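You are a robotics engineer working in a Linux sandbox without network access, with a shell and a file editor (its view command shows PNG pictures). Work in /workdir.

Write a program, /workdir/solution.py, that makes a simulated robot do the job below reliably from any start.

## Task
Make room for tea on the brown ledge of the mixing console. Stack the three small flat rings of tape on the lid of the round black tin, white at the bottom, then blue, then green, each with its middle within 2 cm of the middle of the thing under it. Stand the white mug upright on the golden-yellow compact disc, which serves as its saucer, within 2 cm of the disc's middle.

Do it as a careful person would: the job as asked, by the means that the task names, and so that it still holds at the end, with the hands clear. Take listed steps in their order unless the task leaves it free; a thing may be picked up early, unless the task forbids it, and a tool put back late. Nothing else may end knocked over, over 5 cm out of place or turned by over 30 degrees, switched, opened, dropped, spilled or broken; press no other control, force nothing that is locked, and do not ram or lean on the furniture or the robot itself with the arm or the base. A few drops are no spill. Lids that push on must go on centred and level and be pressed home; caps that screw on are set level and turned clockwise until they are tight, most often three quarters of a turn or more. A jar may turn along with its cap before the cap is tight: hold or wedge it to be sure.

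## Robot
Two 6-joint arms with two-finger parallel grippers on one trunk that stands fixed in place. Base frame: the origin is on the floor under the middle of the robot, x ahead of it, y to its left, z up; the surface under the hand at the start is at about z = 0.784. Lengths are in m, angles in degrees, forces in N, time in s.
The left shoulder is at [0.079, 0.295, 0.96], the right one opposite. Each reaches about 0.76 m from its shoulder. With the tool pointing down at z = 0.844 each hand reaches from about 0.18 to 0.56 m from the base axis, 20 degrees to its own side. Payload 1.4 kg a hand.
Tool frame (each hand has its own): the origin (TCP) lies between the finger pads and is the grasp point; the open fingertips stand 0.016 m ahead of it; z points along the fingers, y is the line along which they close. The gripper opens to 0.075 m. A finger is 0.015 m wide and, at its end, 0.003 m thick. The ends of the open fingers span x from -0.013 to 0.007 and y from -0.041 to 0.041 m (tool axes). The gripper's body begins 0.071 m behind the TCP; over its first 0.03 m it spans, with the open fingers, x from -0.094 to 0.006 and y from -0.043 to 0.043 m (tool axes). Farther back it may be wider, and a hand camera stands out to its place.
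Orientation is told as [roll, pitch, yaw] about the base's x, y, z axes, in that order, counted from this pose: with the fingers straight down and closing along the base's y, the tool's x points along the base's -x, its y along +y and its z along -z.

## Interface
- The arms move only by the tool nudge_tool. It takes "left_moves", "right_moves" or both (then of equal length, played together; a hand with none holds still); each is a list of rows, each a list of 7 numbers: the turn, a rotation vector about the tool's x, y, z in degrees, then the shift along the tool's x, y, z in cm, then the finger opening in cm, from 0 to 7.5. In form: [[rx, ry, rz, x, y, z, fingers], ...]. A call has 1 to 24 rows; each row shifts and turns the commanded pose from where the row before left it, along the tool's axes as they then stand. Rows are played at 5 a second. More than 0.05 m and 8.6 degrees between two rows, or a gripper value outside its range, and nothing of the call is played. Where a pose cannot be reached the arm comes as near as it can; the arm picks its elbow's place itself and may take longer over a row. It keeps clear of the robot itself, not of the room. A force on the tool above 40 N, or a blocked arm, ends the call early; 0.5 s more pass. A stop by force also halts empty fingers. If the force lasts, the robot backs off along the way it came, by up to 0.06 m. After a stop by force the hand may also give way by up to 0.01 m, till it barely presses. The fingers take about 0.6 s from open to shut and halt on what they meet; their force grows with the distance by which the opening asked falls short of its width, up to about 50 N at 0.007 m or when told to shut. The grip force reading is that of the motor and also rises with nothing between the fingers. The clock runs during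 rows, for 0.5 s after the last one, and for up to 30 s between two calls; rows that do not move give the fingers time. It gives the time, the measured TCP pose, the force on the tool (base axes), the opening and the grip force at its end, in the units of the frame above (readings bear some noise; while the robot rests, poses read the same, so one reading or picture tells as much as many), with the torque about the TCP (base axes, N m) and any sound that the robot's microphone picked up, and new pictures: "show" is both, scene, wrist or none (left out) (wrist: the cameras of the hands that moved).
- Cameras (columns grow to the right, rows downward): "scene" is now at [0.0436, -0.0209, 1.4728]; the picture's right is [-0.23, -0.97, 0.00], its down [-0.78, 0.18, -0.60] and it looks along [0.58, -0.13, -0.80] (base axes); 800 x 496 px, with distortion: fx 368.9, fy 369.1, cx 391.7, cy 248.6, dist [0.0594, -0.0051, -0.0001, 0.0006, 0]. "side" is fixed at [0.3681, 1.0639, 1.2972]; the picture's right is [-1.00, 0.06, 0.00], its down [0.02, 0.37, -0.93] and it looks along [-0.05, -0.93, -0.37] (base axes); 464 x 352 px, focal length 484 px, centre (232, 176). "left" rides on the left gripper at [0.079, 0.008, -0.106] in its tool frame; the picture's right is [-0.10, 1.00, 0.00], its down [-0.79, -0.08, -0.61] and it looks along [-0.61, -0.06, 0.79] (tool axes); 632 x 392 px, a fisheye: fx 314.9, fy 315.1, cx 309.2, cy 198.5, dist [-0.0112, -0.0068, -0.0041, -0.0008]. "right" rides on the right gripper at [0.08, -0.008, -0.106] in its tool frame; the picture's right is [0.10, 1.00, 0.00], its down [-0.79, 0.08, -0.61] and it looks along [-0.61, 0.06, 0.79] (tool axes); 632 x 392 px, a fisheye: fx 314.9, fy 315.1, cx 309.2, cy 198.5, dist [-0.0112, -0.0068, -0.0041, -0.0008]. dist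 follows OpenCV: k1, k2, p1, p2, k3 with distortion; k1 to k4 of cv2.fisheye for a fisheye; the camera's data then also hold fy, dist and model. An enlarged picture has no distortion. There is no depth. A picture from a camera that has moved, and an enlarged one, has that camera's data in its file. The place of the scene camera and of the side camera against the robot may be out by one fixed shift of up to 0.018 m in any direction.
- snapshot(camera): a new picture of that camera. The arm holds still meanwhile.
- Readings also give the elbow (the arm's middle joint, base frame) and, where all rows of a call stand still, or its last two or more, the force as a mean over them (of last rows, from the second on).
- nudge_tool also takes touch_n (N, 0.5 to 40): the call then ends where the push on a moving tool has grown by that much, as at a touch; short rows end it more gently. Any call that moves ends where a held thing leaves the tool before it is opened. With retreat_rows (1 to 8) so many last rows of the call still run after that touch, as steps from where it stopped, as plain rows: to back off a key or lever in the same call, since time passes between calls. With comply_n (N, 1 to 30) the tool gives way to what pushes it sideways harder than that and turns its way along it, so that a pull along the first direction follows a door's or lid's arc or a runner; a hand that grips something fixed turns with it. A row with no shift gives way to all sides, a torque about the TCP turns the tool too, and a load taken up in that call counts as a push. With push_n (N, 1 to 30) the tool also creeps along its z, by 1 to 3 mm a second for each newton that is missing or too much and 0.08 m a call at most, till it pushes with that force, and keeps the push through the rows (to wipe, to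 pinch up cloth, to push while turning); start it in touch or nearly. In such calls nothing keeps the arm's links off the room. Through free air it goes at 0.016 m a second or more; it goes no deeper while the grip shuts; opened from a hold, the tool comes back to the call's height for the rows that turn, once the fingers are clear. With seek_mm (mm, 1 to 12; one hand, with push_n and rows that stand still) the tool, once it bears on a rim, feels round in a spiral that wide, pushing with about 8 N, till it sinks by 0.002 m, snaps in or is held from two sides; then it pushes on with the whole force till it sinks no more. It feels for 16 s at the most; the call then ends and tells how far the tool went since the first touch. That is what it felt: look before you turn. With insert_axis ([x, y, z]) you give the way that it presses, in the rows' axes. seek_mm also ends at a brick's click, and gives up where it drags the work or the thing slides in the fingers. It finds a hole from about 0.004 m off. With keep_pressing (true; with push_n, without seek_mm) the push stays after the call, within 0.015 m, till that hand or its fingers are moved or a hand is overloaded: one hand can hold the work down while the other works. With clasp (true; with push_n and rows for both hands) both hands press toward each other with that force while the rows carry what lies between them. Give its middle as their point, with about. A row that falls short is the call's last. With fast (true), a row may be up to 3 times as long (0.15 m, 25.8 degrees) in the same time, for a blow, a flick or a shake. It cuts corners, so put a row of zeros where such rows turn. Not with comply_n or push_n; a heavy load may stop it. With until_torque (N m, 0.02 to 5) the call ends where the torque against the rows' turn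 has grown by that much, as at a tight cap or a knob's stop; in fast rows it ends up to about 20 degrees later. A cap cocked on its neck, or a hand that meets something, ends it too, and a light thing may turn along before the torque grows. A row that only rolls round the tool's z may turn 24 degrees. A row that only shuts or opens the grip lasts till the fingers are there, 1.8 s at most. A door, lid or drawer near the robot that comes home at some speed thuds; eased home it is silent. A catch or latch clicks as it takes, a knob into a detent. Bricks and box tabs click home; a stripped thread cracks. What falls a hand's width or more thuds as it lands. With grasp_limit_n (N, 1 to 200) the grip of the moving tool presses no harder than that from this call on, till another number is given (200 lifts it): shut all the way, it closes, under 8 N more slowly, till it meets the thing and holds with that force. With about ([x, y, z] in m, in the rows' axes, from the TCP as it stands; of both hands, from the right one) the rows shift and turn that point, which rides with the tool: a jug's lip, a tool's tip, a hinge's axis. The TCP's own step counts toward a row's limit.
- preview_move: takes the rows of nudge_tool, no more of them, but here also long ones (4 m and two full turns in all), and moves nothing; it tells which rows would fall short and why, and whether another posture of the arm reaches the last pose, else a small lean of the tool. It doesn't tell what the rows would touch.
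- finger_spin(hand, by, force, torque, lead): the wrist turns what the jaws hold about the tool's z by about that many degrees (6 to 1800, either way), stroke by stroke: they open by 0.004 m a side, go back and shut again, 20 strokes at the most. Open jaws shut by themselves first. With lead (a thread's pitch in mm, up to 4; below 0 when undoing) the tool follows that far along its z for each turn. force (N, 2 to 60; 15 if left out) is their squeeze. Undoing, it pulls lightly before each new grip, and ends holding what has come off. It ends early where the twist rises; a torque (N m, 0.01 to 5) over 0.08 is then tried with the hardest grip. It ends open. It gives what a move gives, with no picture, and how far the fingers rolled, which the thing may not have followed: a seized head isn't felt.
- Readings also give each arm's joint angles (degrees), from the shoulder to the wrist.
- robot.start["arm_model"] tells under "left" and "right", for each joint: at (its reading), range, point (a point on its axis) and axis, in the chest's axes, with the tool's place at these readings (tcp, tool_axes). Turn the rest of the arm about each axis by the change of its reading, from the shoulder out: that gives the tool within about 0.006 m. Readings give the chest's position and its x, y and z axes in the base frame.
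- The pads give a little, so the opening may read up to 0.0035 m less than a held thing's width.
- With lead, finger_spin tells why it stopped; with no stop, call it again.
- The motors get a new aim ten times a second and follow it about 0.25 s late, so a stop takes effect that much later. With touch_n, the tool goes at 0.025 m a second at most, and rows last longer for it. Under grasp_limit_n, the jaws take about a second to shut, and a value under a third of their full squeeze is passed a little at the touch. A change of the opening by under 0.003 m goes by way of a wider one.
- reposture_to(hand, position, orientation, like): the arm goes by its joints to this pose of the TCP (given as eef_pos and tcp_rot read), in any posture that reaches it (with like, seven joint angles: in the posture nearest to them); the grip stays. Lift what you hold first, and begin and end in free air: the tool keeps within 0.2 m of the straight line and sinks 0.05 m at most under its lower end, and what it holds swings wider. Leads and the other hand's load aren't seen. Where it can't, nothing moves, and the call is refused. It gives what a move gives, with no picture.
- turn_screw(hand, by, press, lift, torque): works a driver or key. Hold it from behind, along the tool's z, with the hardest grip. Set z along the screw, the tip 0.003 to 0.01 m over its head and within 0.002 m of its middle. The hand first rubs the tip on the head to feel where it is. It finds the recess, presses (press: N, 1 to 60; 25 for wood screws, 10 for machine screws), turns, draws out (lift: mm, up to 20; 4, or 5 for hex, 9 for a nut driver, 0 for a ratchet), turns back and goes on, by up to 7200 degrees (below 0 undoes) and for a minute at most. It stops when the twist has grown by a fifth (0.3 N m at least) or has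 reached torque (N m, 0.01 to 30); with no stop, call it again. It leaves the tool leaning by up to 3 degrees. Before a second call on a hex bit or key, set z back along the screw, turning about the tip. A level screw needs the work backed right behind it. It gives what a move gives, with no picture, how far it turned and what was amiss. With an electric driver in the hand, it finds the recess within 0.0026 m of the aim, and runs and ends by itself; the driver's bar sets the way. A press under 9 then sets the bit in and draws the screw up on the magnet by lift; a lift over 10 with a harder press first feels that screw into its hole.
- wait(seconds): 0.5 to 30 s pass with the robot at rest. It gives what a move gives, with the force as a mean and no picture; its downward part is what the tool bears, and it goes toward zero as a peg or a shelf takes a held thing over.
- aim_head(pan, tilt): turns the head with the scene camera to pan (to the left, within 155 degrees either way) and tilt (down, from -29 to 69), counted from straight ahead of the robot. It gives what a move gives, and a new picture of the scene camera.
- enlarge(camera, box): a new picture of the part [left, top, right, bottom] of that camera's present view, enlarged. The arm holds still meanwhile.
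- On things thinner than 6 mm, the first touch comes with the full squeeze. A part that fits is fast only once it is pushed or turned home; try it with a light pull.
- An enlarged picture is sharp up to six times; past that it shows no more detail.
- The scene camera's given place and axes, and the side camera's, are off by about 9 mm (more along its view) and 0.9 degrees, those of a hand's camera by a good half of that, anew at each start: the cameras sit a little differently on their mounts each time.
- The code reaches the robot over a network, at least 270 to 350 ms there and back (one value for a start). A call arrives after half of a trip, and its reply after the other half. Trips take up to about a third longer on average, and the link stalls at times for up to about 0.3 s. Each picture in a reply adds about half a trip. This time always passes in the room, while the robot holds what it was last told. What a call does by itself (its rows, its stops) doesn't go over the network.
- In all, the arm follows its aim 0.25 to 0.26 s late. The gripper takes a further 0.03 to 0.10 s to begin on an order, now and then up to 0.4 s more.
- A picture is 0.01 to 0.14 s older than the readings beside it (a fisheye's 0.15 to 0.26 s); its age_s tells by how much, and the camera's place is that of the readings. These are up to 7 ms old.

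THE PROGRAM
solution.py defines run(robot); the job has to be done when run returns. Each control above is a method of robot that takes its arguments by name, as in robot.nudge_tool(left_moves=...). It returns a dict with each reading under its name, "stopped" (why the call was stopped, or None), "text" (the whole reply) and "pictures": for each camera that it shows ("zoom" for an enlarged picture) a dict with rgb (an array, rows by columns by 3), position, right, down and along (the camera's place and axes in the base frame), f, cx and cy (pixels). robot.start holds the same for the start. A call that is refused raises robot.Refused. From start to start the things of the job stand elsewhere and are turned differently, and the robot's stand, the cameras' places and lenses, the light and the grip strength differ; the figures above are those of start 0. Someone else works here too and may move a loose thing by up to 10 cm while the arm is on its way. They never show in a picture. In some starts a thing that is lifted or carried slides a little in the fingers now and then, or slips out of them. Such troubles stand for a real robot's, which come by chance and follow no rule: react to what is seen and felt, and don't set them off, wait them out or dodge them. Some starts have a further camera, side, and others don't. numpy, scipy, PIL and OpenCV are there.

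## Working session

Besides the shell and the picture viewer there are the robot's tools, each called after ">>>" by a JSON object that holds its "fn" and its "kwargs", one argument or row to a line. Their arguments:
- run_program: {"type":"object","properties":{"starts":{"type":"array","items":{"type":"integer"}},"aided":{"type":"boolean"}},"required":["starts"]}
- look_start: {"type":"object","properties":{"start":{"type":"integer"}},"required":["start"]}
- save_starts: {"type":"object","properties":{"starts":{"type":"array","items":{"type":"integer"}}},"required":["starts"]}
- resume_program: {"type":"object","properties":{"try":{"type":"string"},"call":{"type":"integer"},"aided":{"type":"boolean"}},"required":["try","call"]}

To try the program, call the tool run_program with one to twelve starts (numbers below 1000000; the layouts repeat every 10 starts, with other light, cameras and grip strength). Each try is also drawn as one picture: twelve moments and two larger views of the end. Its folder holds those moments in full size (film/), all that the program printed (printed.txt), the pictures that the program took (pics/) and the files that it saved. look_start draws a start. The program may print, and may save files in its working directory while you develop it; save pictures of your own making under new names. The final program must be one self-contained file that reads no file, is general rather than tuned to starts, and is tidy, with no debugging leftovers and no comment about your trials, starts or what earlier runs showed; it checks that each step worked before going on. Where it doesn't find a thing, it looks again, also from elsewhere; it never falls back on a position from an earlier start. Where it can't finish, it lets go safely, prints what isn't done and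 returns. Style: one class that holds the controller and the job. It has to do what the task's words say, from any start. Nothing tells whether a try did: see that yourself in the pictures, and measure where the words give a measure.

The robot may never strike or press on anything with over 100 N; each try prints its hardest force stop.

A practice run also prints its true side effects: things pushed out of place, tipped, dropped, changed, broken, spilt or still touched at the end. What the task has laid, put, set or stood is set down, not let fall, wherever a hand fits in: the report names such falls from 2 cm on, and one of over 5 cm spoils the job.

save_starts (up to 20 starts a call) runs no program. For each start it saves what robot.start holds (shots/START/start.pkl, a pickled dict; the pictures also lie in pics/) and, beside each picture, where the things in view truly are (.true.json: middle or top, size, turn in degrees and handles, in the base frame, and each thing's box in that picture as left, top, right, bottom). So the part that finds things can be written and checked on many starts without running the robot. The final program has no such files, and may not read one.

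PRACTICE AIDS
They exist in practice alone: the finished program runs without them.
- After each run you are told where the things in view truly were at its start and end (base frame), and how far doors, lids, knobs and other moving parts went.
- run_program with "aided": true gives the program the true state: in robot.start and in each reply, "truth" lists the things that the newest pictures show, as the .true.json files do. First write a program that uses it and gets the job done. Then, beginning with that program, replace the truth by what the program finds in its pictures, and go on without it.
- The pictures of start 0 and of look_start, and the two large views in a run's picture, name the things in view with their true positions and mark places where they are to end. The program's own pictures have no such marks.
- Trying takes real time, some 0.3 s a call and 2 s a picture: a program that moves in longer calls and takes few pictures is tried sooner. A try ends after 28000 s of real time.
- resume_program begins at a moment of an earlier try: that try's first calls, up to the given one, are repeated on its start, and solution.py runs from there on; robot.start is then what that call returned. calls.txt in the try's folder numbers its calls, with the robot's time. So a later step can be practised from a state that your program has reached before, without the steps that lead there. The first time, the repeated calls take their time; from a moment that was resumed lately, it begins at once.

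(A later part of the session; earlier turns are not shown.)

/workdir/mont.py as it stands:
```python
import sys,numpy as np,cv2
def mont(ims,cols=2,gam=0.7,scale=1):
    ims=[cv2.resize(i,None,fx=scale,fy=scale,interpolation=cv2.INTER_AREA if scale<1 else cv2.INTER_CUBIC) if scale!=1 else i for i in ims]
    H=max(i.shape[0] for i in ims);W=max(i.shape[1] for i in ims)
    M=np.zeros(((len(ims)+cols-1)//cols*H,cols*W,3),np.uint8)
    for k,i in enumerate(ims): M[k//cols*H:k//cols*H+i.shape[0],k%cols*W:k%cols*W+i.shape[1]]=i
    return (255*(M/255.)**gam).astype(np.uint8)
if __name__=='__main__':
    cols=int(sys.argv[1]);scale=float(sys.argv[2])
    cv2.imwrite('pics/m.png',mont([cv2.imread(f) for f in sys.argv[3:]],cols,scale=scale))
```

```bash
cd /workdir && sed -n 720,1100p main.py; cat dev.py
```

```text
    @staticmethod
    def gaps(points, obstacles):
        """How near a cloud of points comes to each obstacle."""
        gaps = []
        for middle, half, rounding, yaw, bottom, top in obstacles:
            outside = np.abs((points - middle) @ np.array([heading(yaw), heading(yaw + 90)]).T) - half
            across = np.hypot(*np.maximum(outside, 0).T) + np.minimum(outside.max(1), 0) - rounding
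            outside = np.c_[across, np.maximum(bottom - points[:, 2], points[:, 2] - top)]
            gaps.append((np.hypot(*np.maximum(outside, 0).T) + np.minimum(outside.max(1), 0)).min())
        return np.array(gaps)

    @staticmethod
    def reach_margin(hand, tip, rot):
        """How far the arm is from full stretch at a pose; below zero where a joint forbids it."""
        wrist = tip + rot @ (WRIST - TIP) - SHOULDER[hand.side]
        outward = heading(bearing(wrist))
        pitch = np.arctan2(rot[2, 2], rot[:, 2] @ outward)
        run = wrist @ outward - 0.02 - WRIST_LINK * np.cos(pitch)
        lift = wrist[2] - WRIST_LINK * np.sin(pitch)
        span = np.hypot(run, lift)
        bend = np.arccos(np.clip((FOREARM ** 2 + span ** 2 - UPPER_ARM ** 2) / (2 * FOREARM * span), -1, 1))
        if np.degrees(np.arctan2(lift, run) - bend - pitch) > 98:
            return -1.0
        return UPPER_ARM + FOREARM - span

    @staticmethod
    def grip_offset(name, yaw, tilt, side):
        """From a thing's foot to the fingertips that hold it."""
        if name in RINGS:
            return -0.003 * heading(yaw)
        return (side * (RADIUS["mug"] - MUG_WALL / 2) * heading(yaw + 90)
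                - (0.016 - 0.00055 * tilt) * heading(yaw) + (HEIGHT["mug"] - PINCH_DEPTH) * UP)

    @staticmethod
    def outlook(name, foot, yaw):
        """From where the fingertips' camera first looks at a thing, above everything on the ledge."""
        return np.r_[foot[:2], LEDGE_Z + (0.15 if name == "mug" else 0.13)] - 0.075 * heading(yaw)

    @staticmethod
    def missed_yaws(hand, place):
        return [yaw for where, yaw in hand.misses if flat_distance(where, place) < 0.015]

    def stance(self, hand, name, foot, tilt, side, obstacles, picking):
        """The cost of holding a thing at a place with a given tilt, and the best yaw for it."""
        cloud = np.vstack(self.hand_parts((OPEN if picking else RELEASE)[kind_of(name)])) - TIP
        natural = bearing(foot - SHOULDER[hand.side])
        best = (np.inf, natural)
        for yaw in natural + np.arange(-60, 61, 10):
            rot = orientation(0, -tilt, yaw)
            tip = foot + self.grip_offset(name, yaw, tilt, side)
            above, outlook = tip + 0.04 * UP, self.outlook(name, foot, yaw)
            tips = (tip, above, (above + outlook) / 2, outlook)
            margin = min(self.reach_margin(hand, place + hand.shift, rot) for place in tips)
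            if margin < 0.008:
                continue
            gaps = self.gaps(np.vstack([place + cloud @ rot.T for place in tips]), obstacles)
            cost = ((np.maximum(0.02 - gaps, 0) / 0.007) ** 2).sum() + 100 * (gaps.min() < -0.002)
            cost += (max(0.035 - margin, 0) / 0.015) ** 2 + ((yaw - natural) / 30) ** 2
            sight_line = np.linspace(foot + RING_H * UP, tip + rot @ (CAMERA - TIP), 13)[3:]
            cost += min(max(0.012 - self.gaps(sight_line, obstacles).min(), 0) / 0.006, 4) ** 2
            cost += sum(6 * np.exp(-((yaw - missed) / 20) ** 2) for missed in self.missed_yaws(hand, foot)[1:])
            if name == "mug" and picking:
                cost += 100 * (heading(self.handle) @ heading(yaw + 90 * side) > 0.3)
            best = min(best, (cost, yaw))
        return best

    def plan(self, name, base, hands=None):
        """The hand, tilt, side and yaw for taking a thing to its base, or None where no hand can."""
        goal = self.seat(name, base, self.places[base])
        on_tin = ["tin", *self.stack] if name in self.stack else []
        here, there = self.obstacles([name, *on_tin]), self.obstacles([name, *self.under(base)])
        options = []
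        for hand in hands or self.hands.values():
            for tilt in (20, 25, 30, 35, 40):
                for side in (1, -1) if name == "mug" else (0,):
                    cost, yaw = self.stance(hand, name, self.places[name], tilt, side, here, True)
                    cost += self.stance(hand, name, goal, tilt, side, there, False)[0] + ((tilt - 24) / 7) ** 2
                    options.append(SimpleNamespace(cost=cost, hand=hand, tilt=tilt, side=side, yaw=yaw))
        best = min(options, key=lambda option: option.cost)
        return best if best.cost < 100 else None

    def free_spot(self, name, near):
        """The place on the ledge nearest to a point where a thing has room round it."""
        grid = np.stack(np.meshgrid(np.arange(-0.05, 0.051, 0.02), np.arange(-0.22, 0.221, 0.02), [0.0]), -1)
        spots = self.ledge.pos + grid.reshape(-1, 3) @ self.ledge.rot.T
        room = np.min([np.hypot(*(spots - pos)[:, :2].T) - RADIUS[other] - RADIUS[name]
                       for other, pos in self.places.items() if other not in (name, "spot")], 0)
        return spots[(np.hypot(*(spots - near)[:, :2].T) + 10 * np.maximum(0.035 - room, 0)).argmin()]

    def route(self, hand, tip, rot):
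        """Waypoints to above a pose: the lowest and then shortest way that hand and load clear."""
        start, start_rot = self.pose(hand)
        load = hand.load
        cloud = np.vstack([np.vstack(self.hand_parts(self.readings[f"{hand.side}_opening"])) - TIP,
                           load.foot + body(load.name) @ start_rot])
        swing = turn_of(rot @ start_rot.T)
        obstacles = self.obstacles([load.name])
        options = []
        for detour in (0.0, 0.05, 0.10):
            corners = np.array([start, (start + tip) / 2 - [detour, 0, 0], tip]) * [1, 1, 0]
            way = polyline(corners, (8, 8))[0] - hand.shift
            sweep = np.vstack([point + cloud @ (turn(swing * share) @ start_rot).T
                               for point, share in zip(way, np.linspace(0, 1, len(way)))])
            for lift in np.arange(0, 0.101, 0.01):
                height = (tip[2] + lift) * UP
                cost = lift + 0.2 * detour + 30 * max(0.008 - self.gaps(sweep + height, obstacles).min(), 0)
                poses = [(corners[1] + height, turn(swing / 2) @ start_rot), (corners[2] + height, rot)]
                options.append((cost, poses if detour else poses[1:]))
        return min(options, key=lambda option: option[0])[1]

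    # ----------------------------------------------------------------- the job

    def under(self, base):
        """The things that carry what is set on a base."""
        return [base, *self.stack] if base == "tin" else [base]

    def seat(self, name, base, pos):
        """Where a thing's foot belongs on its base: the tin, the disc or a free spot."""
        rings = [ring for ring in self.under(base)[1:] if ring != name]
        return pos + (HEIGHT.get(base, 0.0) + len(rings) * RING_H) * UP

    def locate(self, hand, name, near, half):
        pos = self.sight(hand, name, near, half)
        if pos is None:
            raise RuntimeError(f"the {label(name)} is no longer where it was")
        return pos

    def approach(self, name, base, grip):
        """Look at a thing from above, tie the survey to the hand's readings, and plan anew with that."""
        hand, place = grip.hand, self.places[name]
        if hand.side == "right":
            self.move(hand, *self.gate(hand, place))
        self.move(hand, self.outlook(name, place + hand.shift, grip.yaw), orientation(0, -grip.tilt, grip.yaw))
        before = hand.shift
        hand.shift = self.locate(hand, name, place + before, 0.07) - place
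        if not self.missed_yaws(hand, place) and not self.as_surveyed(hand, name):
            hand.shift = before
            raise RuntimeError(f"things round the {label(name)} may have been moved")
        for other in self.hands.values():
            if other.mount is None:
                other.shift = hand.shift
        better = self.plan(name, base, [hand])
        if better is None:
            raise RuntimeError(f"the {label(name)} is beyond the {hand.side} hand")
        if abs(better.yaw - grip.yaw) > 15 or flat_distance(before, hand.shift) > 0.02:
            self.move(hand, self.outlook(name, place + hand.shift, better.yaw),
                      orientation(0, -better.tilt, better.yaw))
        return better

    def pick(self, name, grip):
        hand, kind = grip.hand, kind_of(name)
        rot = orientation(0, -grip.tilt, grip.yaw)
        offset = self.grip_offset(name, grip.yaw, grip.tilt, grip.side)
        hover = (PINCH_DEPTH + 0.02 if name == "mug" else 0.03) * UP
        foot = self.places[name] + hand.shift
        hand.opening, touch = OPEN[kind], name in RINGS
        for _ in range(3):
            self.move(hand, foot + offset + hover, rot, step=0.02)
            foot = self.locate(hand, name, foot, 0.016)
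            self.lower(hand, foot + offset, rot, touch)
            foot = self.locate(hand, name, foot, 0.016)
            miss = self.pose(hand)[0] - foot - offset
            if (np.abs([miss @ heading(grip.yaw), miss @ heading(grip.yaw + 90), miss[2]]) < GRIP_PLAY[kind]).all():
                break
            if touch and miss[2] < -GRIP_PLAY[kind][2]:  # it lies on something: take it clear of that
                touch, offset = False, offset + 0.002 * UP
        else:
            raise RuntimeError(f"the fingers do not get round the {label(name)}")
        hand.shift = foot - self.places[name]
        self.set_fingers(hand, 0.0, grasp_limit_n=GRIP_N[kind])
        tip, rot = self.pose(hand)
        hand.load = SimpleNamespace(name=name, foot=rot.T @ (foot - tip), axis=rot[2],
                                    handle=rot.T @ heading(self.handle), origin=self.places[name])
        try:
            self.check_hold(hand)
        except RuntimeError:
            self.set_fingers(hand, OPEN[kind])
            raise
        self.stack = [ring for ring in self.stack if ring != name]

    def setting_pose(self, hand, base, pos, rot):
        """The fingertips' pose near a given turn that stands the load upright on its base."""
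        load = hand.load
        swing = uprighting(rot @ load.axis)
        rot = turn(swing * min(1.0, np.radians(15) / (np.linalg.norm(swing) + 1e-9))) @ rot
        foot = self.seat(load.name, base, pos)
        if base == "disc":
            foot = foot - MUG_OFFSET * heading(bearing(rot @ load.handle))
        return foot - rot @ load.foot, rot

    def carry(self, base, grip):
        """Bring the load over its base as last seen. Gives the hand's turn there."""
        hand, name = grip.hand, grip.hand.load.name
        cost, yaw = self.stance(hand, name, self.seat(name, base, self.places[base]), grip.tilt, grip.side,
                                self.obstacles([name, *self.under(base)]), False)
        if cost >= 100:
            raise RuntimeError(f"the {hand.side} hand cannot set the {label(name)} on the {base}")
        rot = orientation(0, -grip.tilt, yaw)
        tip, upright = self.setting_pose(hand, base, self.places[base] + hand.shift, rot)
        poses = self.route(hand, tip + HOVER[kind_of(name)] * UP, upright)
        self.rise(hand, poses[0][0][2])
        for pose in poses:
            self.move(hand, *pose, step=0.016)
        return rot

    def find_again(self, hand, base):
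        """Look round for a base that has been moved, from the hand and then from the head."""
        pos = self.sight(hand, base, self.places[base] + hand.shift, 0.12)
        if pos is not None:
            self.places[base] = np.r_[(pos - hand.shift)[:2], LEDGE_Z]
            return
        view = self.head_view(*self.head.aim)
        fit = self.find(view, base, self.places[base], 0.12, lean=0.03)
        if fit is None:
            raise RuntimeError(f"the {base} is no longer where it was")
        self.places[base] = self.at_height(view, fit.pos, LEDGE_Z)

    def bear_on(self, hand, base, rot):
        """Lower the load on a base under the hand. Tells whether it was seen to stand there."""
        pos = self.sight(hand, base, self.places[base] + hand.shift, 0.032)
        for _ in range(3):
            if pos is not None:
                tip, upright = self.setting_pose(hand, base, pos, rot)
                self.move(hand, tip + HOVER[kind_of(hand.load.name)] * UP, upright, step=0.01)
                pos = self.sight(hand, base, pos, 0.016)
            if pos is not None:
                self.lower(hand, *self.setting_pose(hand, base, pos, rot), touch=True)
                pos = self.sight(hand, base, pos, 0.016)
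            if pos is None:
                return False
            miss = self.pose(hand)[0] - self.setting_pose(hand, base, pos, self.pose(hand)[1])[0]
            if np.hypot(*miss[:2]) < 0.006 and miss[2] < 0.005:
                return True
        raise RuntimeError(f"the {label(hand.load.name)} does not come to rest on the {base}")

    def release(self, hand):
        name, hand.load = hand.load.name, None
        self.set_fingers(hand, RELEASE[kind_of(name)])

    def place(self, base, grip):
        hand, name = grip.hand, grip.hand.load.name
        for _ in range(3):
            rot = self.carry(base, grip)
            if base == "spot":
                self.lower(hand, *self.setting_pose(hand, base, self.places[base] + hand.shift, rot), touch=True)
            elif not self.bear_on(hand, base, rot):
                self.find_again(hand, base)
                continue
            self.release(hand)
            if base == "tin":
                self.stack.append(name)
            return
        raise RuntimeError(f"the {base} is not to be made out from the hand")

    def choose(self, name, base):
        """The thing, base and grip for a step; where no hand can do it, for one that prepares it."""
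        grip = None if base == "spot" else self.plan(name, base)
        if grip:
            return name, base, grip
        halfway = (self.places[name] + self.places.get(base, self.places[name])) / 2
        for thing, near in ((name, halfway), ("mug", self.places["disc"])):
            self.places["spot"] = self.free_spot(thing, near)
            grip = self.plan(thing, "spot")
            if grip and flat_distance(self.places[thing], self.places["spot"]) > 0.02:
                return thing, "spot", grip
        raise RuntimeError(f"no hand can get at the {label(name)}")

    def transfer(self, name, base, grip):
        hand = grip.hand
        try:
            grip = self.approach(name, base, grip)
            self.pick(name, grip)
            self.place(base, grip)
        except (RuntimeError, self.robot.Refused):
            hand.misses.append((self.places[base if hand.load else name], bearing(-self.pose(hand)[1][:, 0])))
            self.put_aside(grip)
            raise

    def put_aside(self, grip):
        """Set down what the hand still holds, on the free ledge near where it was taken."""
        hand = grip.hand
        try:
            if hand.load:
                self.places["spot"] = self.free_spot(hand.load.name, hand.load.origin)
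                self.place("spot", grip)
        finally:
            if hand.load:
                tip, rot = self.pose(hand)
                floor = LEDGE_Z + hand.shift[2] - (rot @ hand.load.foot)[2]
                self.move(hand, np.r_[tip[:2], floor], rot, step=0.002, touch_n=10)
                self.release(hand)

    def next_step(self):
        """The thing to move next and its base, or None once the survey shows the job done."""
        for level, name in enumerate(self.stack):
            off_centre = name in self.places and flat_distance(self.places[name], self.places["tin"]) > RING_PLAY
            if name != RINGS[level] or off_centre:
                top = self.stack[-1]
                return top, "tin" if top == RINGS[level] == name else "spot"
        if len(self.stack) < len(RINGS):
            return RINGS[len(self.stack)], "tin"
        middle = self.places["mug"] + MUG_OFFSET * heading(self.handle)
        return ("mug", "disc") if flat_distance(middle, self.places["disc"]) > MUG_PLAY else None

    def run(self):
        undone = "the things were not all found"
        for attempts_left in range(ATTEMPTS, -1, -1):
            try:
                self.survey()
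                step = self.next_step()
                if step is None:
                    print("Done: the rings are stacked on the tin and the mug stands on the disc.")
                    return
                undone = "the mug does not stand on the disc"
                if step[0] in RINGS:
                    undone = f"the stack of rings is unfinished at the {label(step[0])}, and {undone}"
                if attempts_left:
                    self.transfer(*self.choose(*step))
            except (RuntimeError, self.robot.Refused) as trouble:
                print(f"Trouble: {trouble}.")
        print(f"Not done: {undone}.")


def run(robot):
    TeaLedge(robot).run()


# ======== development wrapper (not part of the final program) ========
import pickle, traceback, time
np.set_printoptions(precision=4, suppress=True, linewidth=200)
class _Log:
    def __init__(s, r): s.r=r; s.start=r.start; s.Refused=r.Refused; s.log=[('start',{},dict(r.start))]
    def __getattr__(s, k):
        def f(**a):
            o=getattr(s.r,k)(**a); s.log.append((k,a,dict(o))); return o
        return f
import builtins
_tf=open("trace.txt","w")
def print(*a):
    builtins.print(*a,file=_tf,flush=True)
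    if not str(a[0]).lstrip().startswith("#"): builtins.print(*a)
def _trace(T, verbose=True):
    def wrap(n, fmt):
        f=getattr(T,n)
        def g(self,*a,**k):
            t=time.process_time()
            try: r=f(self,*a,**k)
            except RuntimeError as e:
                print('   #%d %s raised %s'%(len(self.robot.log)-1,n,e)); raise
            m=fmt(self,r,*a,**k)
            if m: print('#%d t%.0f %s %s (%.1fs)'%(len(self.robot.log)-1,self.readings['clock'],n,m,time.process_time()-t))
            return r
        setattr(T,n,g)
    mm=lambda v:np.round(np.asarray(v)*1000,1)
    def truth(self):
        for k,a,o in self.robot.log[::-1]:
            if o.get('truth'): return o['truth']
    def st(self,h):
        R=self.readings; s=h.side
        return 'tip %s F %s op %.4f %.0fN'%(mm(self.pose(h)[0]),R[s+'_ft_force'],R[s+'_opening'],R[s+'_grasp_force'])
    wrap('survey',lambda s,r:'%s stack %s handle %s ledge %s %.0f'%({k:mm(v).round().astype(int).tolist() for k,v in s.places.items()},s.stack,s.handle,mm(s.ledge.pos),bearing(s.ledge.rot[:,0])))
    wrap('as_surveyed',lambda s,r,*a:str(r))
    wrap('plan',lambda s,r,n,*g:'%s %s'%(n,r and 'cost %.1f %s tilt %d yaw %.0f side %d'%(r.cost,r.hand.side,r.tilt,r.yaw,r.side)))
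    wrap('find_mount',lambda s,r,*a:'%s %s'%(mm(r[0]),np.degrees(turn_of(r[1])).round(1)))
    def fs(s,r,h,n,near,*a,**k):
        if r is None: return '%s NONE'%n
        tip,rot=s.pose(h); f=heading(bearing(-rot[:,0])); d=r-tip; F=s._fit
        return '%s moved %s rel(f,l,z) %s level %s q %.2f seen %.2f'%(n,mm(r-near),mm([d@f,d@np.cross(UP,f),d[2]]),np.degrees(turn_of(h.level))[:2].round(1),F.quality,F.seen)
    def ff(s,r,*a,**k):
        s._last=r
        if r is not None: s._fit=r
    wrap('find',ff); wrap('sight',fs)
    def fl(s,r,h,v):
        tip,rot=s.pose(h); f=heading(bearing(-rot[:,0])); d=rot@h.load.foot; a=np.degrees(rot@h.load.axis); F=s._last
        return '     load (f,l,z) %s lean(f,l) %.1f %.1f %s'%(mm([d@f,d@np.cross(UP,f),d[2]]),a@f,a@np.cross(UP,f),F and 'q %.2f seen %.2f'%(F.quality,F.seen))
    wrap('sight_load',fl)
    wrap('route',lambda s,r,*a:str([mm(p).round().tolist() for p,_ in r]))
    wrap('lower',lambda s,r,h,tip,*a,**k:'err %s %s'%(mm(s.pose(h)[0]-tip),st(s,h)))
    wrap('set_fingers',lambda s,r,h,*a,**k:st(s,h))
    wrap('rise',lambda s,r,h,*a,**k:st(s,h))
    wrap('play',lambda s,r,h,*a,**k:r and 'changed by as much' not in r and 'STOP '+r)
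_trace(TeaLedge)
def run(robot):
    r=_Log(robot)
    try: TeaLedge(r).run()
    finally: pickle.dump(r.log,open('log.pkl','wb'))
```

```bash
cd /workdir && ls runs/ && ls runs/014_start107 && cat runs/014_start107/trace.txt | cut -c1-220 | tail -90
```

```text
002_start0
003_start10
004_start0
005_start0
005_start1
006_start1
006_start2
006_start3
006_start4
006_start5
006_start6
006_start7
006_start8
006_start9
007_start10
007_start11
007_start14
007_start15
007_start16
007_start17
007_start18
007_start19
007_start2
007_start3
008_start0
008_start1
008_start12
008_start4
008_start5
008_start6
009_start0
009_start3
009_start5
009_start7
009_start8
009_start9
010_start9
011_start7
012_start5
013_start5
014_start100
014_start101
014_start102
014_start103
014_start104
014_start105
014_start106
014_start107
014_start108
014_start109
calls.txt
film
film.png
log.pkl
pics
printed.txt
solution.py
trace.txt
#19 t53 as_surveyed True (0.1s)
#19 t53 plan white cost 0.8 left tilt 30 yaw -5 side 0 (0.5s)
#21 t58 sight white moved [ 1.7  4.3 -0.7] rel(f,l,z) [  7.5   4.  -32.2] level [-0.2  4. ] q 0.82 seen 1.00 (0.2s)
#25 t66 lower err [0.5 0.6 0.4] tip [510.  161.7 796.2] F [-0.4, -1.0, 0.4] op 0.0678 0N (0.0s)
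#26 t66 sight white moved [-0.1  0.1  0.3] rel(f,l,z) [ 2.4 -0.5 -0.1] level [-0.3  4. ] q 0.77 seen 1.00 (0.3s)
#27 t69 set_fingers tip [510.  161.3 796.3] F [2.1, -0.7, -0.8] op 0.0504 24N (0.0s)
#27 t69 route [[501.0, -24.0, 850.0]] (0.5s)
#28 t72 rise tip [506.2 162.5 840.4] F [2.4, -0.6, -3.0] op 0.0504 24N (0.0s)
#30 t75 sight_load      load (f,l,z) [2.2 0.5 0.4] lean(f,l) -0.4 -0.0 q 0.76 seen 0.86 (0.4s)
#30 t75 sight tin moved [-3.2 -5.3  1.4] rel(f,l,z) [  2.7 -10.  -56. ] level [1.7 6.2] q 0.56 seen 0.84 (1.1s)
#32 t78 sight_load      load (f,l,z) [ 2.2 -0.   0.1] lean(f,l) 1.8 -0.3 q 0.74 seen 0.84 (0.3s)
#32 t78 sight tin moved [ 0.8 -0.8  1.1] rel(f,l,z) [  5.8  -3.5 -41.8] level [1.9 6.5] q 0.58 seen 0.81 (0.5s)
#35 t85 lower err [-0.1  0.1  1.9] tip [498.9 -30.  830.3] F [4.7, -2.7, 0.8] op 0.0504 25N (0.0s)
#36 t85 sight_load      load (f,l,z) [ 2.7  0.1 -0.6] lean(f,l) 0.2 0.1 q 0.76 seen 0.86 (0.4s)
#36 t85 sight tin moved [ 0.2  0.3 -0.5] rel(f,l,z) [  2.3   0.3 -32.2] level [2.2 6.3] q 0.58 seen 0.79 (0.6s)
#37 t87 set_fingers tip [498.7 -30.2 830. ] F [-1.7, 0.1, -0.1] op 0.0645 0N (0.0s)
#38 t89 rise tip [497.9 -28.2 858.7] F [-0.2, 0.0, -2.9] op 0.0645 0N (0.0s)
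#42 t99 survey {'mug': [408, -102, 786], 'tin': [521, -12, 786], 'white': [521, -13, 816], 'disc': [450, -244, 786], 'blue': [435, 117, 786], 'green': [380, 10, 786]} stack ['white'] handle -90.0 ledge [452. -32. 786.] 0
#42 t99 plan blue cost 0.6 left tilt 25 yaw -26 side 0 (1.1s)
#44 t108 sight blue moved [ 0.4 -5.8 -1.1] rel(f,l,z) [  79.8   -7.  -120.8] level [0.8 4.1] q 0.75 seen 1.00 (0.7s)
#45 t108 as_surveyed True (0.2s)
#45 t108 plan blue cost 0.7 left tilt 30 yaw -26 side 0 (0.4s)
#47 t113 sight blue moved [0.3 0.8 0.8] rel(f,l,z) [  5.6  -0.8 -29.8] level [0.6 4. ] q 0.76 seen 1.00 (0.2s)
#51 t121 lower err [-0.1  0.4  0.7] tip [415.5 100.2 796.5] F [1.9, -0.2, -0.7] op 0.0675 0N (0.0s)
#52 t121 sight blue moved [0.3 0.2 0.2] rel(f,l,z) [ 3.5 -0.1 -0.5] level [0.7 4.2] q 0.74 seen 1.00 (0.2s)
#53 t124 set_fingers tip [415.1 100.6 796.4] F [1.9, 0.3, 0.5] op 0.0504 24N (0.0s)
#53 t124 route [[501.0, -28.0, 857.0]] (0.5s)
#54 t127 rise tip [412.5 102.5 849.9] F [0.9, 0.2, -2.2] op 0.0504 24N (0.0s)
#56 t130 sight_load      load (f,l,z) [ 3.4  0.3 -0.1] lean(f,l) -0.1 0.0 q 0.77 seen 0.86 (0.3s)
#56 t130 sight tin moved [-3.5 -0.6  0.4] rel(f,l,z) [  2.   -6.4 -65.7] level [2.  6.1] q 0.57 seen 0.86 (0.9s)
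#58 t133 sight_load      load (f,l,z) [ 3.7  0.2 -0.5] lean(f,l) 0.9 0.1 q 0.71 seen 0.86 (0.5s)
#58 t133 sight tin moved [ 0.5 -0.5  1.6] rel(f,l,z) [  5.3  -3.1 -52.2] level [2.  6.4] q 0.56 seen 0.83 (0.9s)
#62 t141 lower err [-2.2 -0.6  1. ] tip [495.6 -29.9 836.5] F [-2.7, 2.7, -1.0] op 0.0504 24N (0.0s)
#63 t141 sight_load      load (f,l,z) [ 3.9  0.1 -0.5] lean(f,l) 0.2 0.2 q 0.74 seen 0.86 (0.5s)
#63 t141 sight tin moved [-0.   0.2 -0. ] rel(f,l,z) [  5.3   1.9 -38.4] level [2.6 6.6] q 0.54 seen 0.79 (0.7s)
#64 t144 set_fingers tip [495.6 -29.8 836.7] F [-0.8, 1.9, 0.1] op 0.0645 0N (0.0s)
#65 t146 rise tip [494.9 -27.9 866.4] F [-3.4, 2.4, -3.1] op 0.0645 0N (0.0s)
#69 t155 survey {'mug': [408, -102, 786], 'tin': [521, -12, 786], 'blue': [518, -13, 823], 'disc': [450, -244, 786], 'green': [380, 10, 786]} stack ['white', 'blue'] handle -90.0 ledge [452. -32. 786.] 0 (4.4s)
#69 t155 plan green cost 3.5 right tilt 20 yaw 14 side 0 (0.9s)
#72 t168 find_mount [ 9.1  4.6 -1.2] [-0.2 -0.1  0.2] (0.7s)
#72 t168 sight green moved [ 1.9 16.8 -6.7] rel(f,l,z) [  84.2   17.6 -127.1] level [-3.8 -0.9] q 0.72 seen 1.00 (1.5s)
#73 t168 as_surveyed True (0.3s)
#73 t168 plan green cost 3.9 right tilt 25 yaw 14 side 0 (0.5s)
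#75 t174 sight green moved [1.8 0.4 1.4] rel(f,l,z) [  9.1   0.7 -30.2] level [-4.1 -1.1] q 0.73 seen 1.00 (0.2s)
#79 t181 lower err [0.1 0.6 1.7] tip [364.1   7.7 791.4] F [-1.4, 1.0, 0.8] op 0.0681 0N (0.0s)
#80 t181 sight green moved [-0.1  0.6  0.2] rel(f,l,z) [ 2.8  0.  -1.5] level [-4.1 -1.3] q 0.71 seen 1.00 (0.3s)
#81 t184 set_fingers tip [364.2   6.5 791.1] F [0.0, 1.8, 0.6] op 0.0507 25N (0.0s)
#81 t184 route [[505.0, -16.0, 859.0]] (0.4s)
#82 t187 rise tip [362.4   2.9 850. ] F [0.8, -0.1, -2.1] op 0.0507 25N (0.0s)
#84 t190 sight_load      load (f,l,z) [ 2.9 -0.9 -0.9] lean(f,l) -0.7 0.0 q 0.70 seen 0.87 (0.4s)
#84 t190 sight tin moved [-1.4 -1.2  0.9] rel(f,l,z) [  1.5   0.2 -71.8] level [-2.7  0.2] q 0.53 seen 0.79 (0.9s)
#86 t193 sight_load      load (f,l,z) [ 2.6 -1.  -1.2] lean(f,l) 0.1 -0.3 q 0.68 seen 0.88 (0.6s)
#86 t193 sight tin moved [-2.7  0.8 -0.1] rel(f,l,z) [  1.7   3.5 -67.7] level [-3.8  1.5] q 0.57 seen 0.83 (0.8s)
#93 t206 lower err [0.8 0.8 1.3] tip [501.  -13.7 837.2] F [-1.0, -1.8, 0.2] op 0.0507 25N (0.0s)
#94 t206 sight_load      load (f,l,z) [ 3.  -1.1 -1.1] lean(f,l) 0.1 -0.1 q 0.71 seen 0.87 (0.3s)
#94 t206 sight tin moved [ 1.1 -0.3  0.2] rel(f,l,z) [  2.3  -2.1 -46.3] level [-3.9  1.6] q 0.64 seen 0.80 (0.6s)
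#95 t209 set_fingers tip [501.  -13.8 837.2] F [0.2, 0.6, 0.2] op 0.0645 0N (0.0s)
#96 t211 rise tip [499.  -15.8 864.8] F [0.0, -1.1, -2.5] op 0.0645 0N (0.0s)
#100 t220 survey {'mug': [408, -102, 786], 'tin': [521, -12, 786], 'green': [520, -11, 830], 'disc': [450, -245, 786]} stack ['white', 'blue', 'green'] handle -90.0 ledge [452. -32. 786.] 0 (4.2s)
#100 t220 plan mug cost 0.1 right tilt 25 yaw 30 side 1 (1.3s)
#103 t232 sight mug moved [-2.9 -1.6 -1.5] rel(f,l,z) [  71.8    1.2 -150.6] level [-3.9  0.5] q 0.69 seen 1.00 (0.6s)
#104 t232 as_surveyed True (0.1s)
#104 t232 plan mug cost 0.1 right tilt 25 yaw 30 side 1 (0.9s)
#106 t237 sight mug moved [-1.   2.   1.6] rel(f,l,z) [   7.7  -32.6 -111.2] level [-3.9  0.5] q 0.71 seen 0.96 (0.2s)
#109 t243 lower err [-1.2 -0.  -0.7] tip [368.7 -72.4 858.3] F [-1.7, -0.5, 1.7] op 0.0438 0N (0.0s)
#110 t243 sight mug moved [ 1.3  0.9 -0.4] rel(f,l,z) [  4.7 -37.5 -68.7] level [-3.7  0.4] q 0.70 seen 0.86 (0.3s)
#111 t245 set_fingers tip [368.7 -72.5 858.2] F [-1.4, -2.2, -0.2] op 0.0063 52N (0.0s)
#111 t245 route [[427.0, -200.0, 895.0]] (0.3s)
#112 t247 rise tip [358.7 -78.8 879.7] F [-1.5, -0.2, -5.2] op 0.0051 52N (0.0s)
#114 t251 sight_load      load (f,l,z) [  2.7 -37.2 -68.8] lean(f,l) 1.9 -0.1 None (0.2s)
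#114 t251 sight disc moved [ 5.8 -5.3  0.2] rel(f,l,z) [ 14.2 -52.5 -97.1] level [-3.8  0.2] q 0.44 seen 0.33 (0.5s)
#116 t253 sight_load      load (f,l,z) [  2.9 -37.3 -68.8] lean(f,l) 1.8 -0.0 None (0.3s)
#116 t253 sight disc moved [0.2 0.1 0.1] rel(f,l,z) [ 10.9 -46.1 -96.9] level [-3.8  0.2] q 0.55 seen 0.32 (0.5s)
#123 t266 lower err [-4.9 -3.5 17.9] tip [ 428.5 -208.9  877.4] F [-1.9, -0.2, -0.2] op 0.0048 52N (0.0s)
#124 t266 sight_load      load (f,l,z) [  7.9 -37.1 -68.5] lean(f,l) -2.4 -0.2 None (0.3s)
#124 t266 sight disc moved [-0.3  0.7 -0.5] rel(f,l,z) [  5.7 -41.7 -88. ] level [-3.7  0.2] q 0.54 seen 0.32 (0.5s)
#126 t269 sight_load      load (f,l,z) [ -5.1 -34.6 -79.7] lean(f,l) 0.4 0.9 q 0.38 seen 0.84 (0.2s)
#126 t269 sight disc moved [-10.    2.6  -0.3] rel(f,l,z) [ -0.9 -39.5 -97.6] level [-3.4  0.2] q 0.62 seen 0.25 (0.3s)
#132 t280 lower err [9.1 1.4 8.2] tip [ 442.3 -203.5  878.5] F [-5.8, -1.5, -2.3] op 0.0048 52N (0.0s)
#133 t280 sight_load      load (f,l,z) [  0.2 -36.9 -86. ] lean(f,l) 1.8 -0.6 q 0.71 seen 0.86 (0.2s)
#133 t280 sight disc moved [ 4.7 -1.6 -0.2] rel(f,l,z) [-13.4 -43.6 -89.7] level [-3.6  0.1] q 0.63 seen 0.25 (0.3s)
#135 t282 sight_load      load (f,l,z) [ -0.  -33.6 -87.2] lean(f,l) 1.6 -2.6 q 0.74 seen 0.86 (0.2s)
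#135 t282 sight disc moved [-6.1  4.3  0.4] rel(f,l,z) [  -0.9  -39.9 -109.4] level [-3.2  0.4] q 0.65 seen 0.23 (0.4s)
#142 t295 lower err [ 3.2 -0.5  2.3] tip [ 427.7 -199.4  878. ] F [2.6, 1.5, 2.3] op 0.0048 52N (0.0s)
#143 t295 sight_load      load (f,l,z) [  0.1 -36.6 -85.9] lean(f,l) 1.1 -0.6 q 0.73 seen 0.86 (0.3s)
#143 t295 sight disc moved [-0.6 -1.6  0.4] rel(f,l,z) [ -6.5 -45.7 -88.4] level [-3.5  0.2] q 0.54 seen 0.25 (0.4s)
#144 t298 set_fingers tip [ 428.8 -200.   876.1] F [2.4, 0.5, 0.0] op 0.0297 0N (0.0s)
#145 t300 rise tip [ 426.2 -201.6  903.1] F [1.1, -0.1, -2.8] op 0.0297 0N (0.0s)
#148 t306 survey {'mug': [445, -234, 786], 'tin': [521, -12, 786], 'green': [520, -11, 830], 'disc': [439, -242, 786]} stack ['white', 'blue', 'green'] handle -120.0 ledge [452. -32. 786.] 0 (4.0s)
Done: the rings are stacked on the tin and the mug stands on the disc.
```

```bash
cd /workdir && cat pic.py replay.py dbg.py ov.py | head -120; cat runs/014_start107/printed.txt; sed -n 105,145p runs/014_start107/calls.txt | cut -c1-200
```

```text
import sys,cv2
from cam import load,bgr
from mont import mont
run,start,cols,scale=int(sys.argv[1]),sys.argv[2],int(sys.argv[3]),float(sys.argv[4])
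L=load(run,start)
ims=[]
for i in map(int,sys.argv[5:]):
    im=bgr(list(L[i][2]['pictures'].values())[0]).copy(); cv2.putText(im,str(i),(5,25),0,0.9,(0,255,255),2); ims.append(im)
cv2.imwrite('pics/m.png',mont(ims,cols,gam=0.8,scale=scale))
"""replay.py run start [last]: feed the logged replies to the present main.py + dev.py"""
import sys,builtins,numpy as np
from cam import load
class Stop(BaseException): pass
class Fake:
    class Refused(Exception): pass
    def __init__(s,L,last): s.L=L; s.start=L[0][2]; s.i=0; s.last=last
    def __getattr__(s,k):
        def f(**a):
            s.i+=1
            if s.i>min(s.last,len(s.L)-1): raise Stop('end')
            if s.L[s.i][0]!=k: raise Stop('diverged at %d: %s vs %s'%(s.i,k,s.L[s.i][0]))
            return s.L[s.i][2]
        return f
def setup(run,start,last=9999):
    G={}
    exec(open('main.py').read()+open('dev.py').read().replace('open("trace.txt","w")','__import__("sys").stdout').replace('if not str(a[0])','if 0 and not str(a[0])'),G)
    r=G['_Log'](Fake(load(run,start),last)); return G,G['TeaLedge'](r)
def go(T):
    try: T.run()
    except Stop as e: print(e)
if __name__=='__main__':
    G,T=setup(int(sys.argv[1]),sys.argv[2],int(sys.argv[3]) if len(sys.argv)>3 else 9999); go(T)
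"""dbg.py run start idx: details of the fits made on picture idx"""
import sys,numpy as np,io,contextlib
from replay import *
run,start,idx=int(sys.argv[1]),sys.argv[2],int(sys.argv[3])
G,T=setup(run,start,idx); C=G['TeaLedge']
G['print']=lambda *a:None
oref=C.refine; ofind=C.find
def find(s,view,name,*a,**k):
    s._n=name; return ofind(s,view,name,*a,**k)
def ref(s,view,*a,**k):
    f=oref(s,view,*a,**k)
    if s.robot.r.i==idx and hasattr(s,'_n'):
        own,bes=s.colours(view,s._n,f)
        if len(own) and len(bes): print(s._n,(a[1]*1000).round(),(f.pos*1000).round(),'q %.2f seen %.2f'%(f.quality,f.seen),np.degrees(G['turn_of'](f.rot))[:2].round(1),s.looks_like(view,s._n,f),'sp %.2f'%np.ptp(np.percentile(own.max(1),(15,85))),np.median(own,0).round(2),np.median(bes,0).round(2))
    return f
C.refine=ref;C.find=find
go(T)
"""ov.py run start cols scale idx...: draw the accepted fits on the pictures"""
import sys,numpy as np,cv2
from replay import *
from mont import mont
run,start,cols,scale=int(sys.argv[1]),sys.argv[2],int(sys.argv[3]),float(sys.argv[4]); idx=list(map(int,sys.argv[5:]))
G,T=setup(run,start,max(idx)); C=G['TeaLedge']; G['print']=lambda *a:None
ofind=C.find; ims={}
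def find(s,view,name,*a,**k):
    f=ofind(s,view,name,*a,**k); i=s.robot.r.i
    if i in idx:
        if i not in ims:
            im=np.clip(np.exp(view.image)-15,0,255).astype(np.uint8)[...,::-1].copy(); ims[i]=im
            cv2.drawContours(im,cv2.findContours(1-view.free,cv2.RETR_LIST,cv2.CHAIN_APPROX_SIMPLE)[0],-1,(255,0,255),1)
            cv2.putText(im,str(i),(5,25),0,0.9,(0,255,255),2)
        if f:
            P=s.outline(name,f.rot.T@(view.pos-f.pos),72)[0]@f.rot.T+f.pos
            for u in s.project(view,P): cv2.circle(ims[i],(int(round(u[0]*8)),int(round(u[1]*8))),10,(0,0,255) if name!='disc' else (0,255,0),-1,cv2.LINE_AA,3)
    return f
C.find=find
go(T)
cv2.imwrite('pics/m.png',mont([ims[i] for i in idx if i in ims],cols,gam=0.8,scale=scale))
Trouble: the white ring is no longer where it was.
Done: the rings are stacked on the tin and the mug stands on the disc.
105 236.7 s nudge_tool
106 237.0 s enlarge
107 239.0 s nudge_tool
108 240.9 s nudge_tool
109 242.6 s nudge_tool
110 242.9 s enlarge
111 245.0 s nudge_tool
112 247.4 s nudge_tool
113 250.6 s nudge_tool
114 251.0 s enlarge
115 253.1 s nudge_tool
116 253.4 s enlarge
117 256.0 s nudge_tool
118 257.6 s nudge_tool
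119 259.3 s nudge_tool
120 260.8 s nudge_tool
121 262.2 s nudge_tool
122 264.3 s nudge_tool
123 266.0 s nudge_tool
124 266.3 s enlarge
125 268.9 s nudge_tool
126 269.3 s enlarge
127 271.6 s nudge_tool
128 273.1 s nudge_tool
129 275.2 s nudge_tool
130 276.6 s nudge_tool
131 278.1 s nudge_tool
132 279.6 s nudge_tool
133 280.0 s enlarge
134 282.5 s nudge_tool
135 282.9 s enlarge
136 285.4 s nudge_tool
137 287.1 s nudge_tool
138 288.5 s nudge_tool
139 290.1 s nudge_tool
140 291.7 s nudge_tool
141 293.6 s nudge_tool
142 295.1 s nudge_tool
143 295.4 s enlarge
144 297.7 s nudge_tool
145 299.6 s nudge_tool
```

```bash
cd /workdir && python ov.py 14 107 4 0.7 110 114 116 124 126 133 135 143 && python dbg.py 14 107 114 && python dbg.py 14 107 116
```

```text
end
mug [ 421. -234.  810.] [ 423. -232.  805.] q 0.32 seen 0.83 [3.4 1.6] True sp 0.33 [4.96 4.79 4.55] [4.14 3.91 3.63]
mug [ 421. -234.  818.] [ 420. -234.  816.] q 0.17 seen 0.78 [2.6 4. ] True sp 0.33 [4.92 4.73 4.51] [4.17 3.97 3.67]
mug [ 415. -249.  810.] [ 414. -248.  811.] q 0.07 seen 0.70 [-0.4  0.5] True sp 0.28 [4.9  4.69 4.48] [4.02 3.89 3.63]
disc [ 438. -250.  790.] [ 440. -250.  790.] q 0.44 seen 0.33 [0.1 0.1] True sp 0.27 [4.85 4.58 3.98] [4.3  4.08 3.77]
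disc [ 453. -247.  790.] [ 452. -245.  790.] q 0.08 seen 0.45 [-0.  0.] True sp 0.62 [4.81 4.58 3.92] [4.48 4.28 3.92]
disc [ 453. -235.  790.] [ 453. -234.  790.] q 0.12 seen 0.47 [ 0.1 -0.1] False sp 0.50 [4.67 4.48 4.26] [4.36 4.14 3.85]
end
mug [ 425. -236.  810.] [ 428. -236.  806.] q 0.33 seen 0.84 [ 1.8 -1.5] True sp 0.40 [4.94 4.77 4.55] [4.14 3.92 3.63]
mug [ 425. -239.  818.] [ 422. -239.  814.] q 0.21 seen 0.78 [2.4 5.5] True sp 0.33 [4.93 4.72 4.51] [4.16 3.95 3.64]
mug [ 419. -230.  818.] [ 421. -233.  817.] q 0.10 seen 0.83 [-2.1 -0.2] True sp 0.76 [4.97 4.77 4.56] [4.14 3.92 3.62]
mug [ 437. -242.  818.] [ 434. -240.  818.] q 0.10 seen 0.76 [1.5 1.2] True sp 0.33 [5.02 4.84 4.61] [4.53 4.27 3.8 ]
disc [ 439. -251.  790.] [ 440. -250.  790.] q 0.55 seen 0.32 [0.1 0. ] True sp 0.26 [4.78 4.54 3.92] [4.27 4.06 3.76]
disc [ 457. -245.  790.] [ 458. -244.  790.] q 0.12 seen 0.47 [-0.1 -0.2] False sp 0.52 [4.74 4.55 4.32] [4.47 4.24 3.84]
end
```

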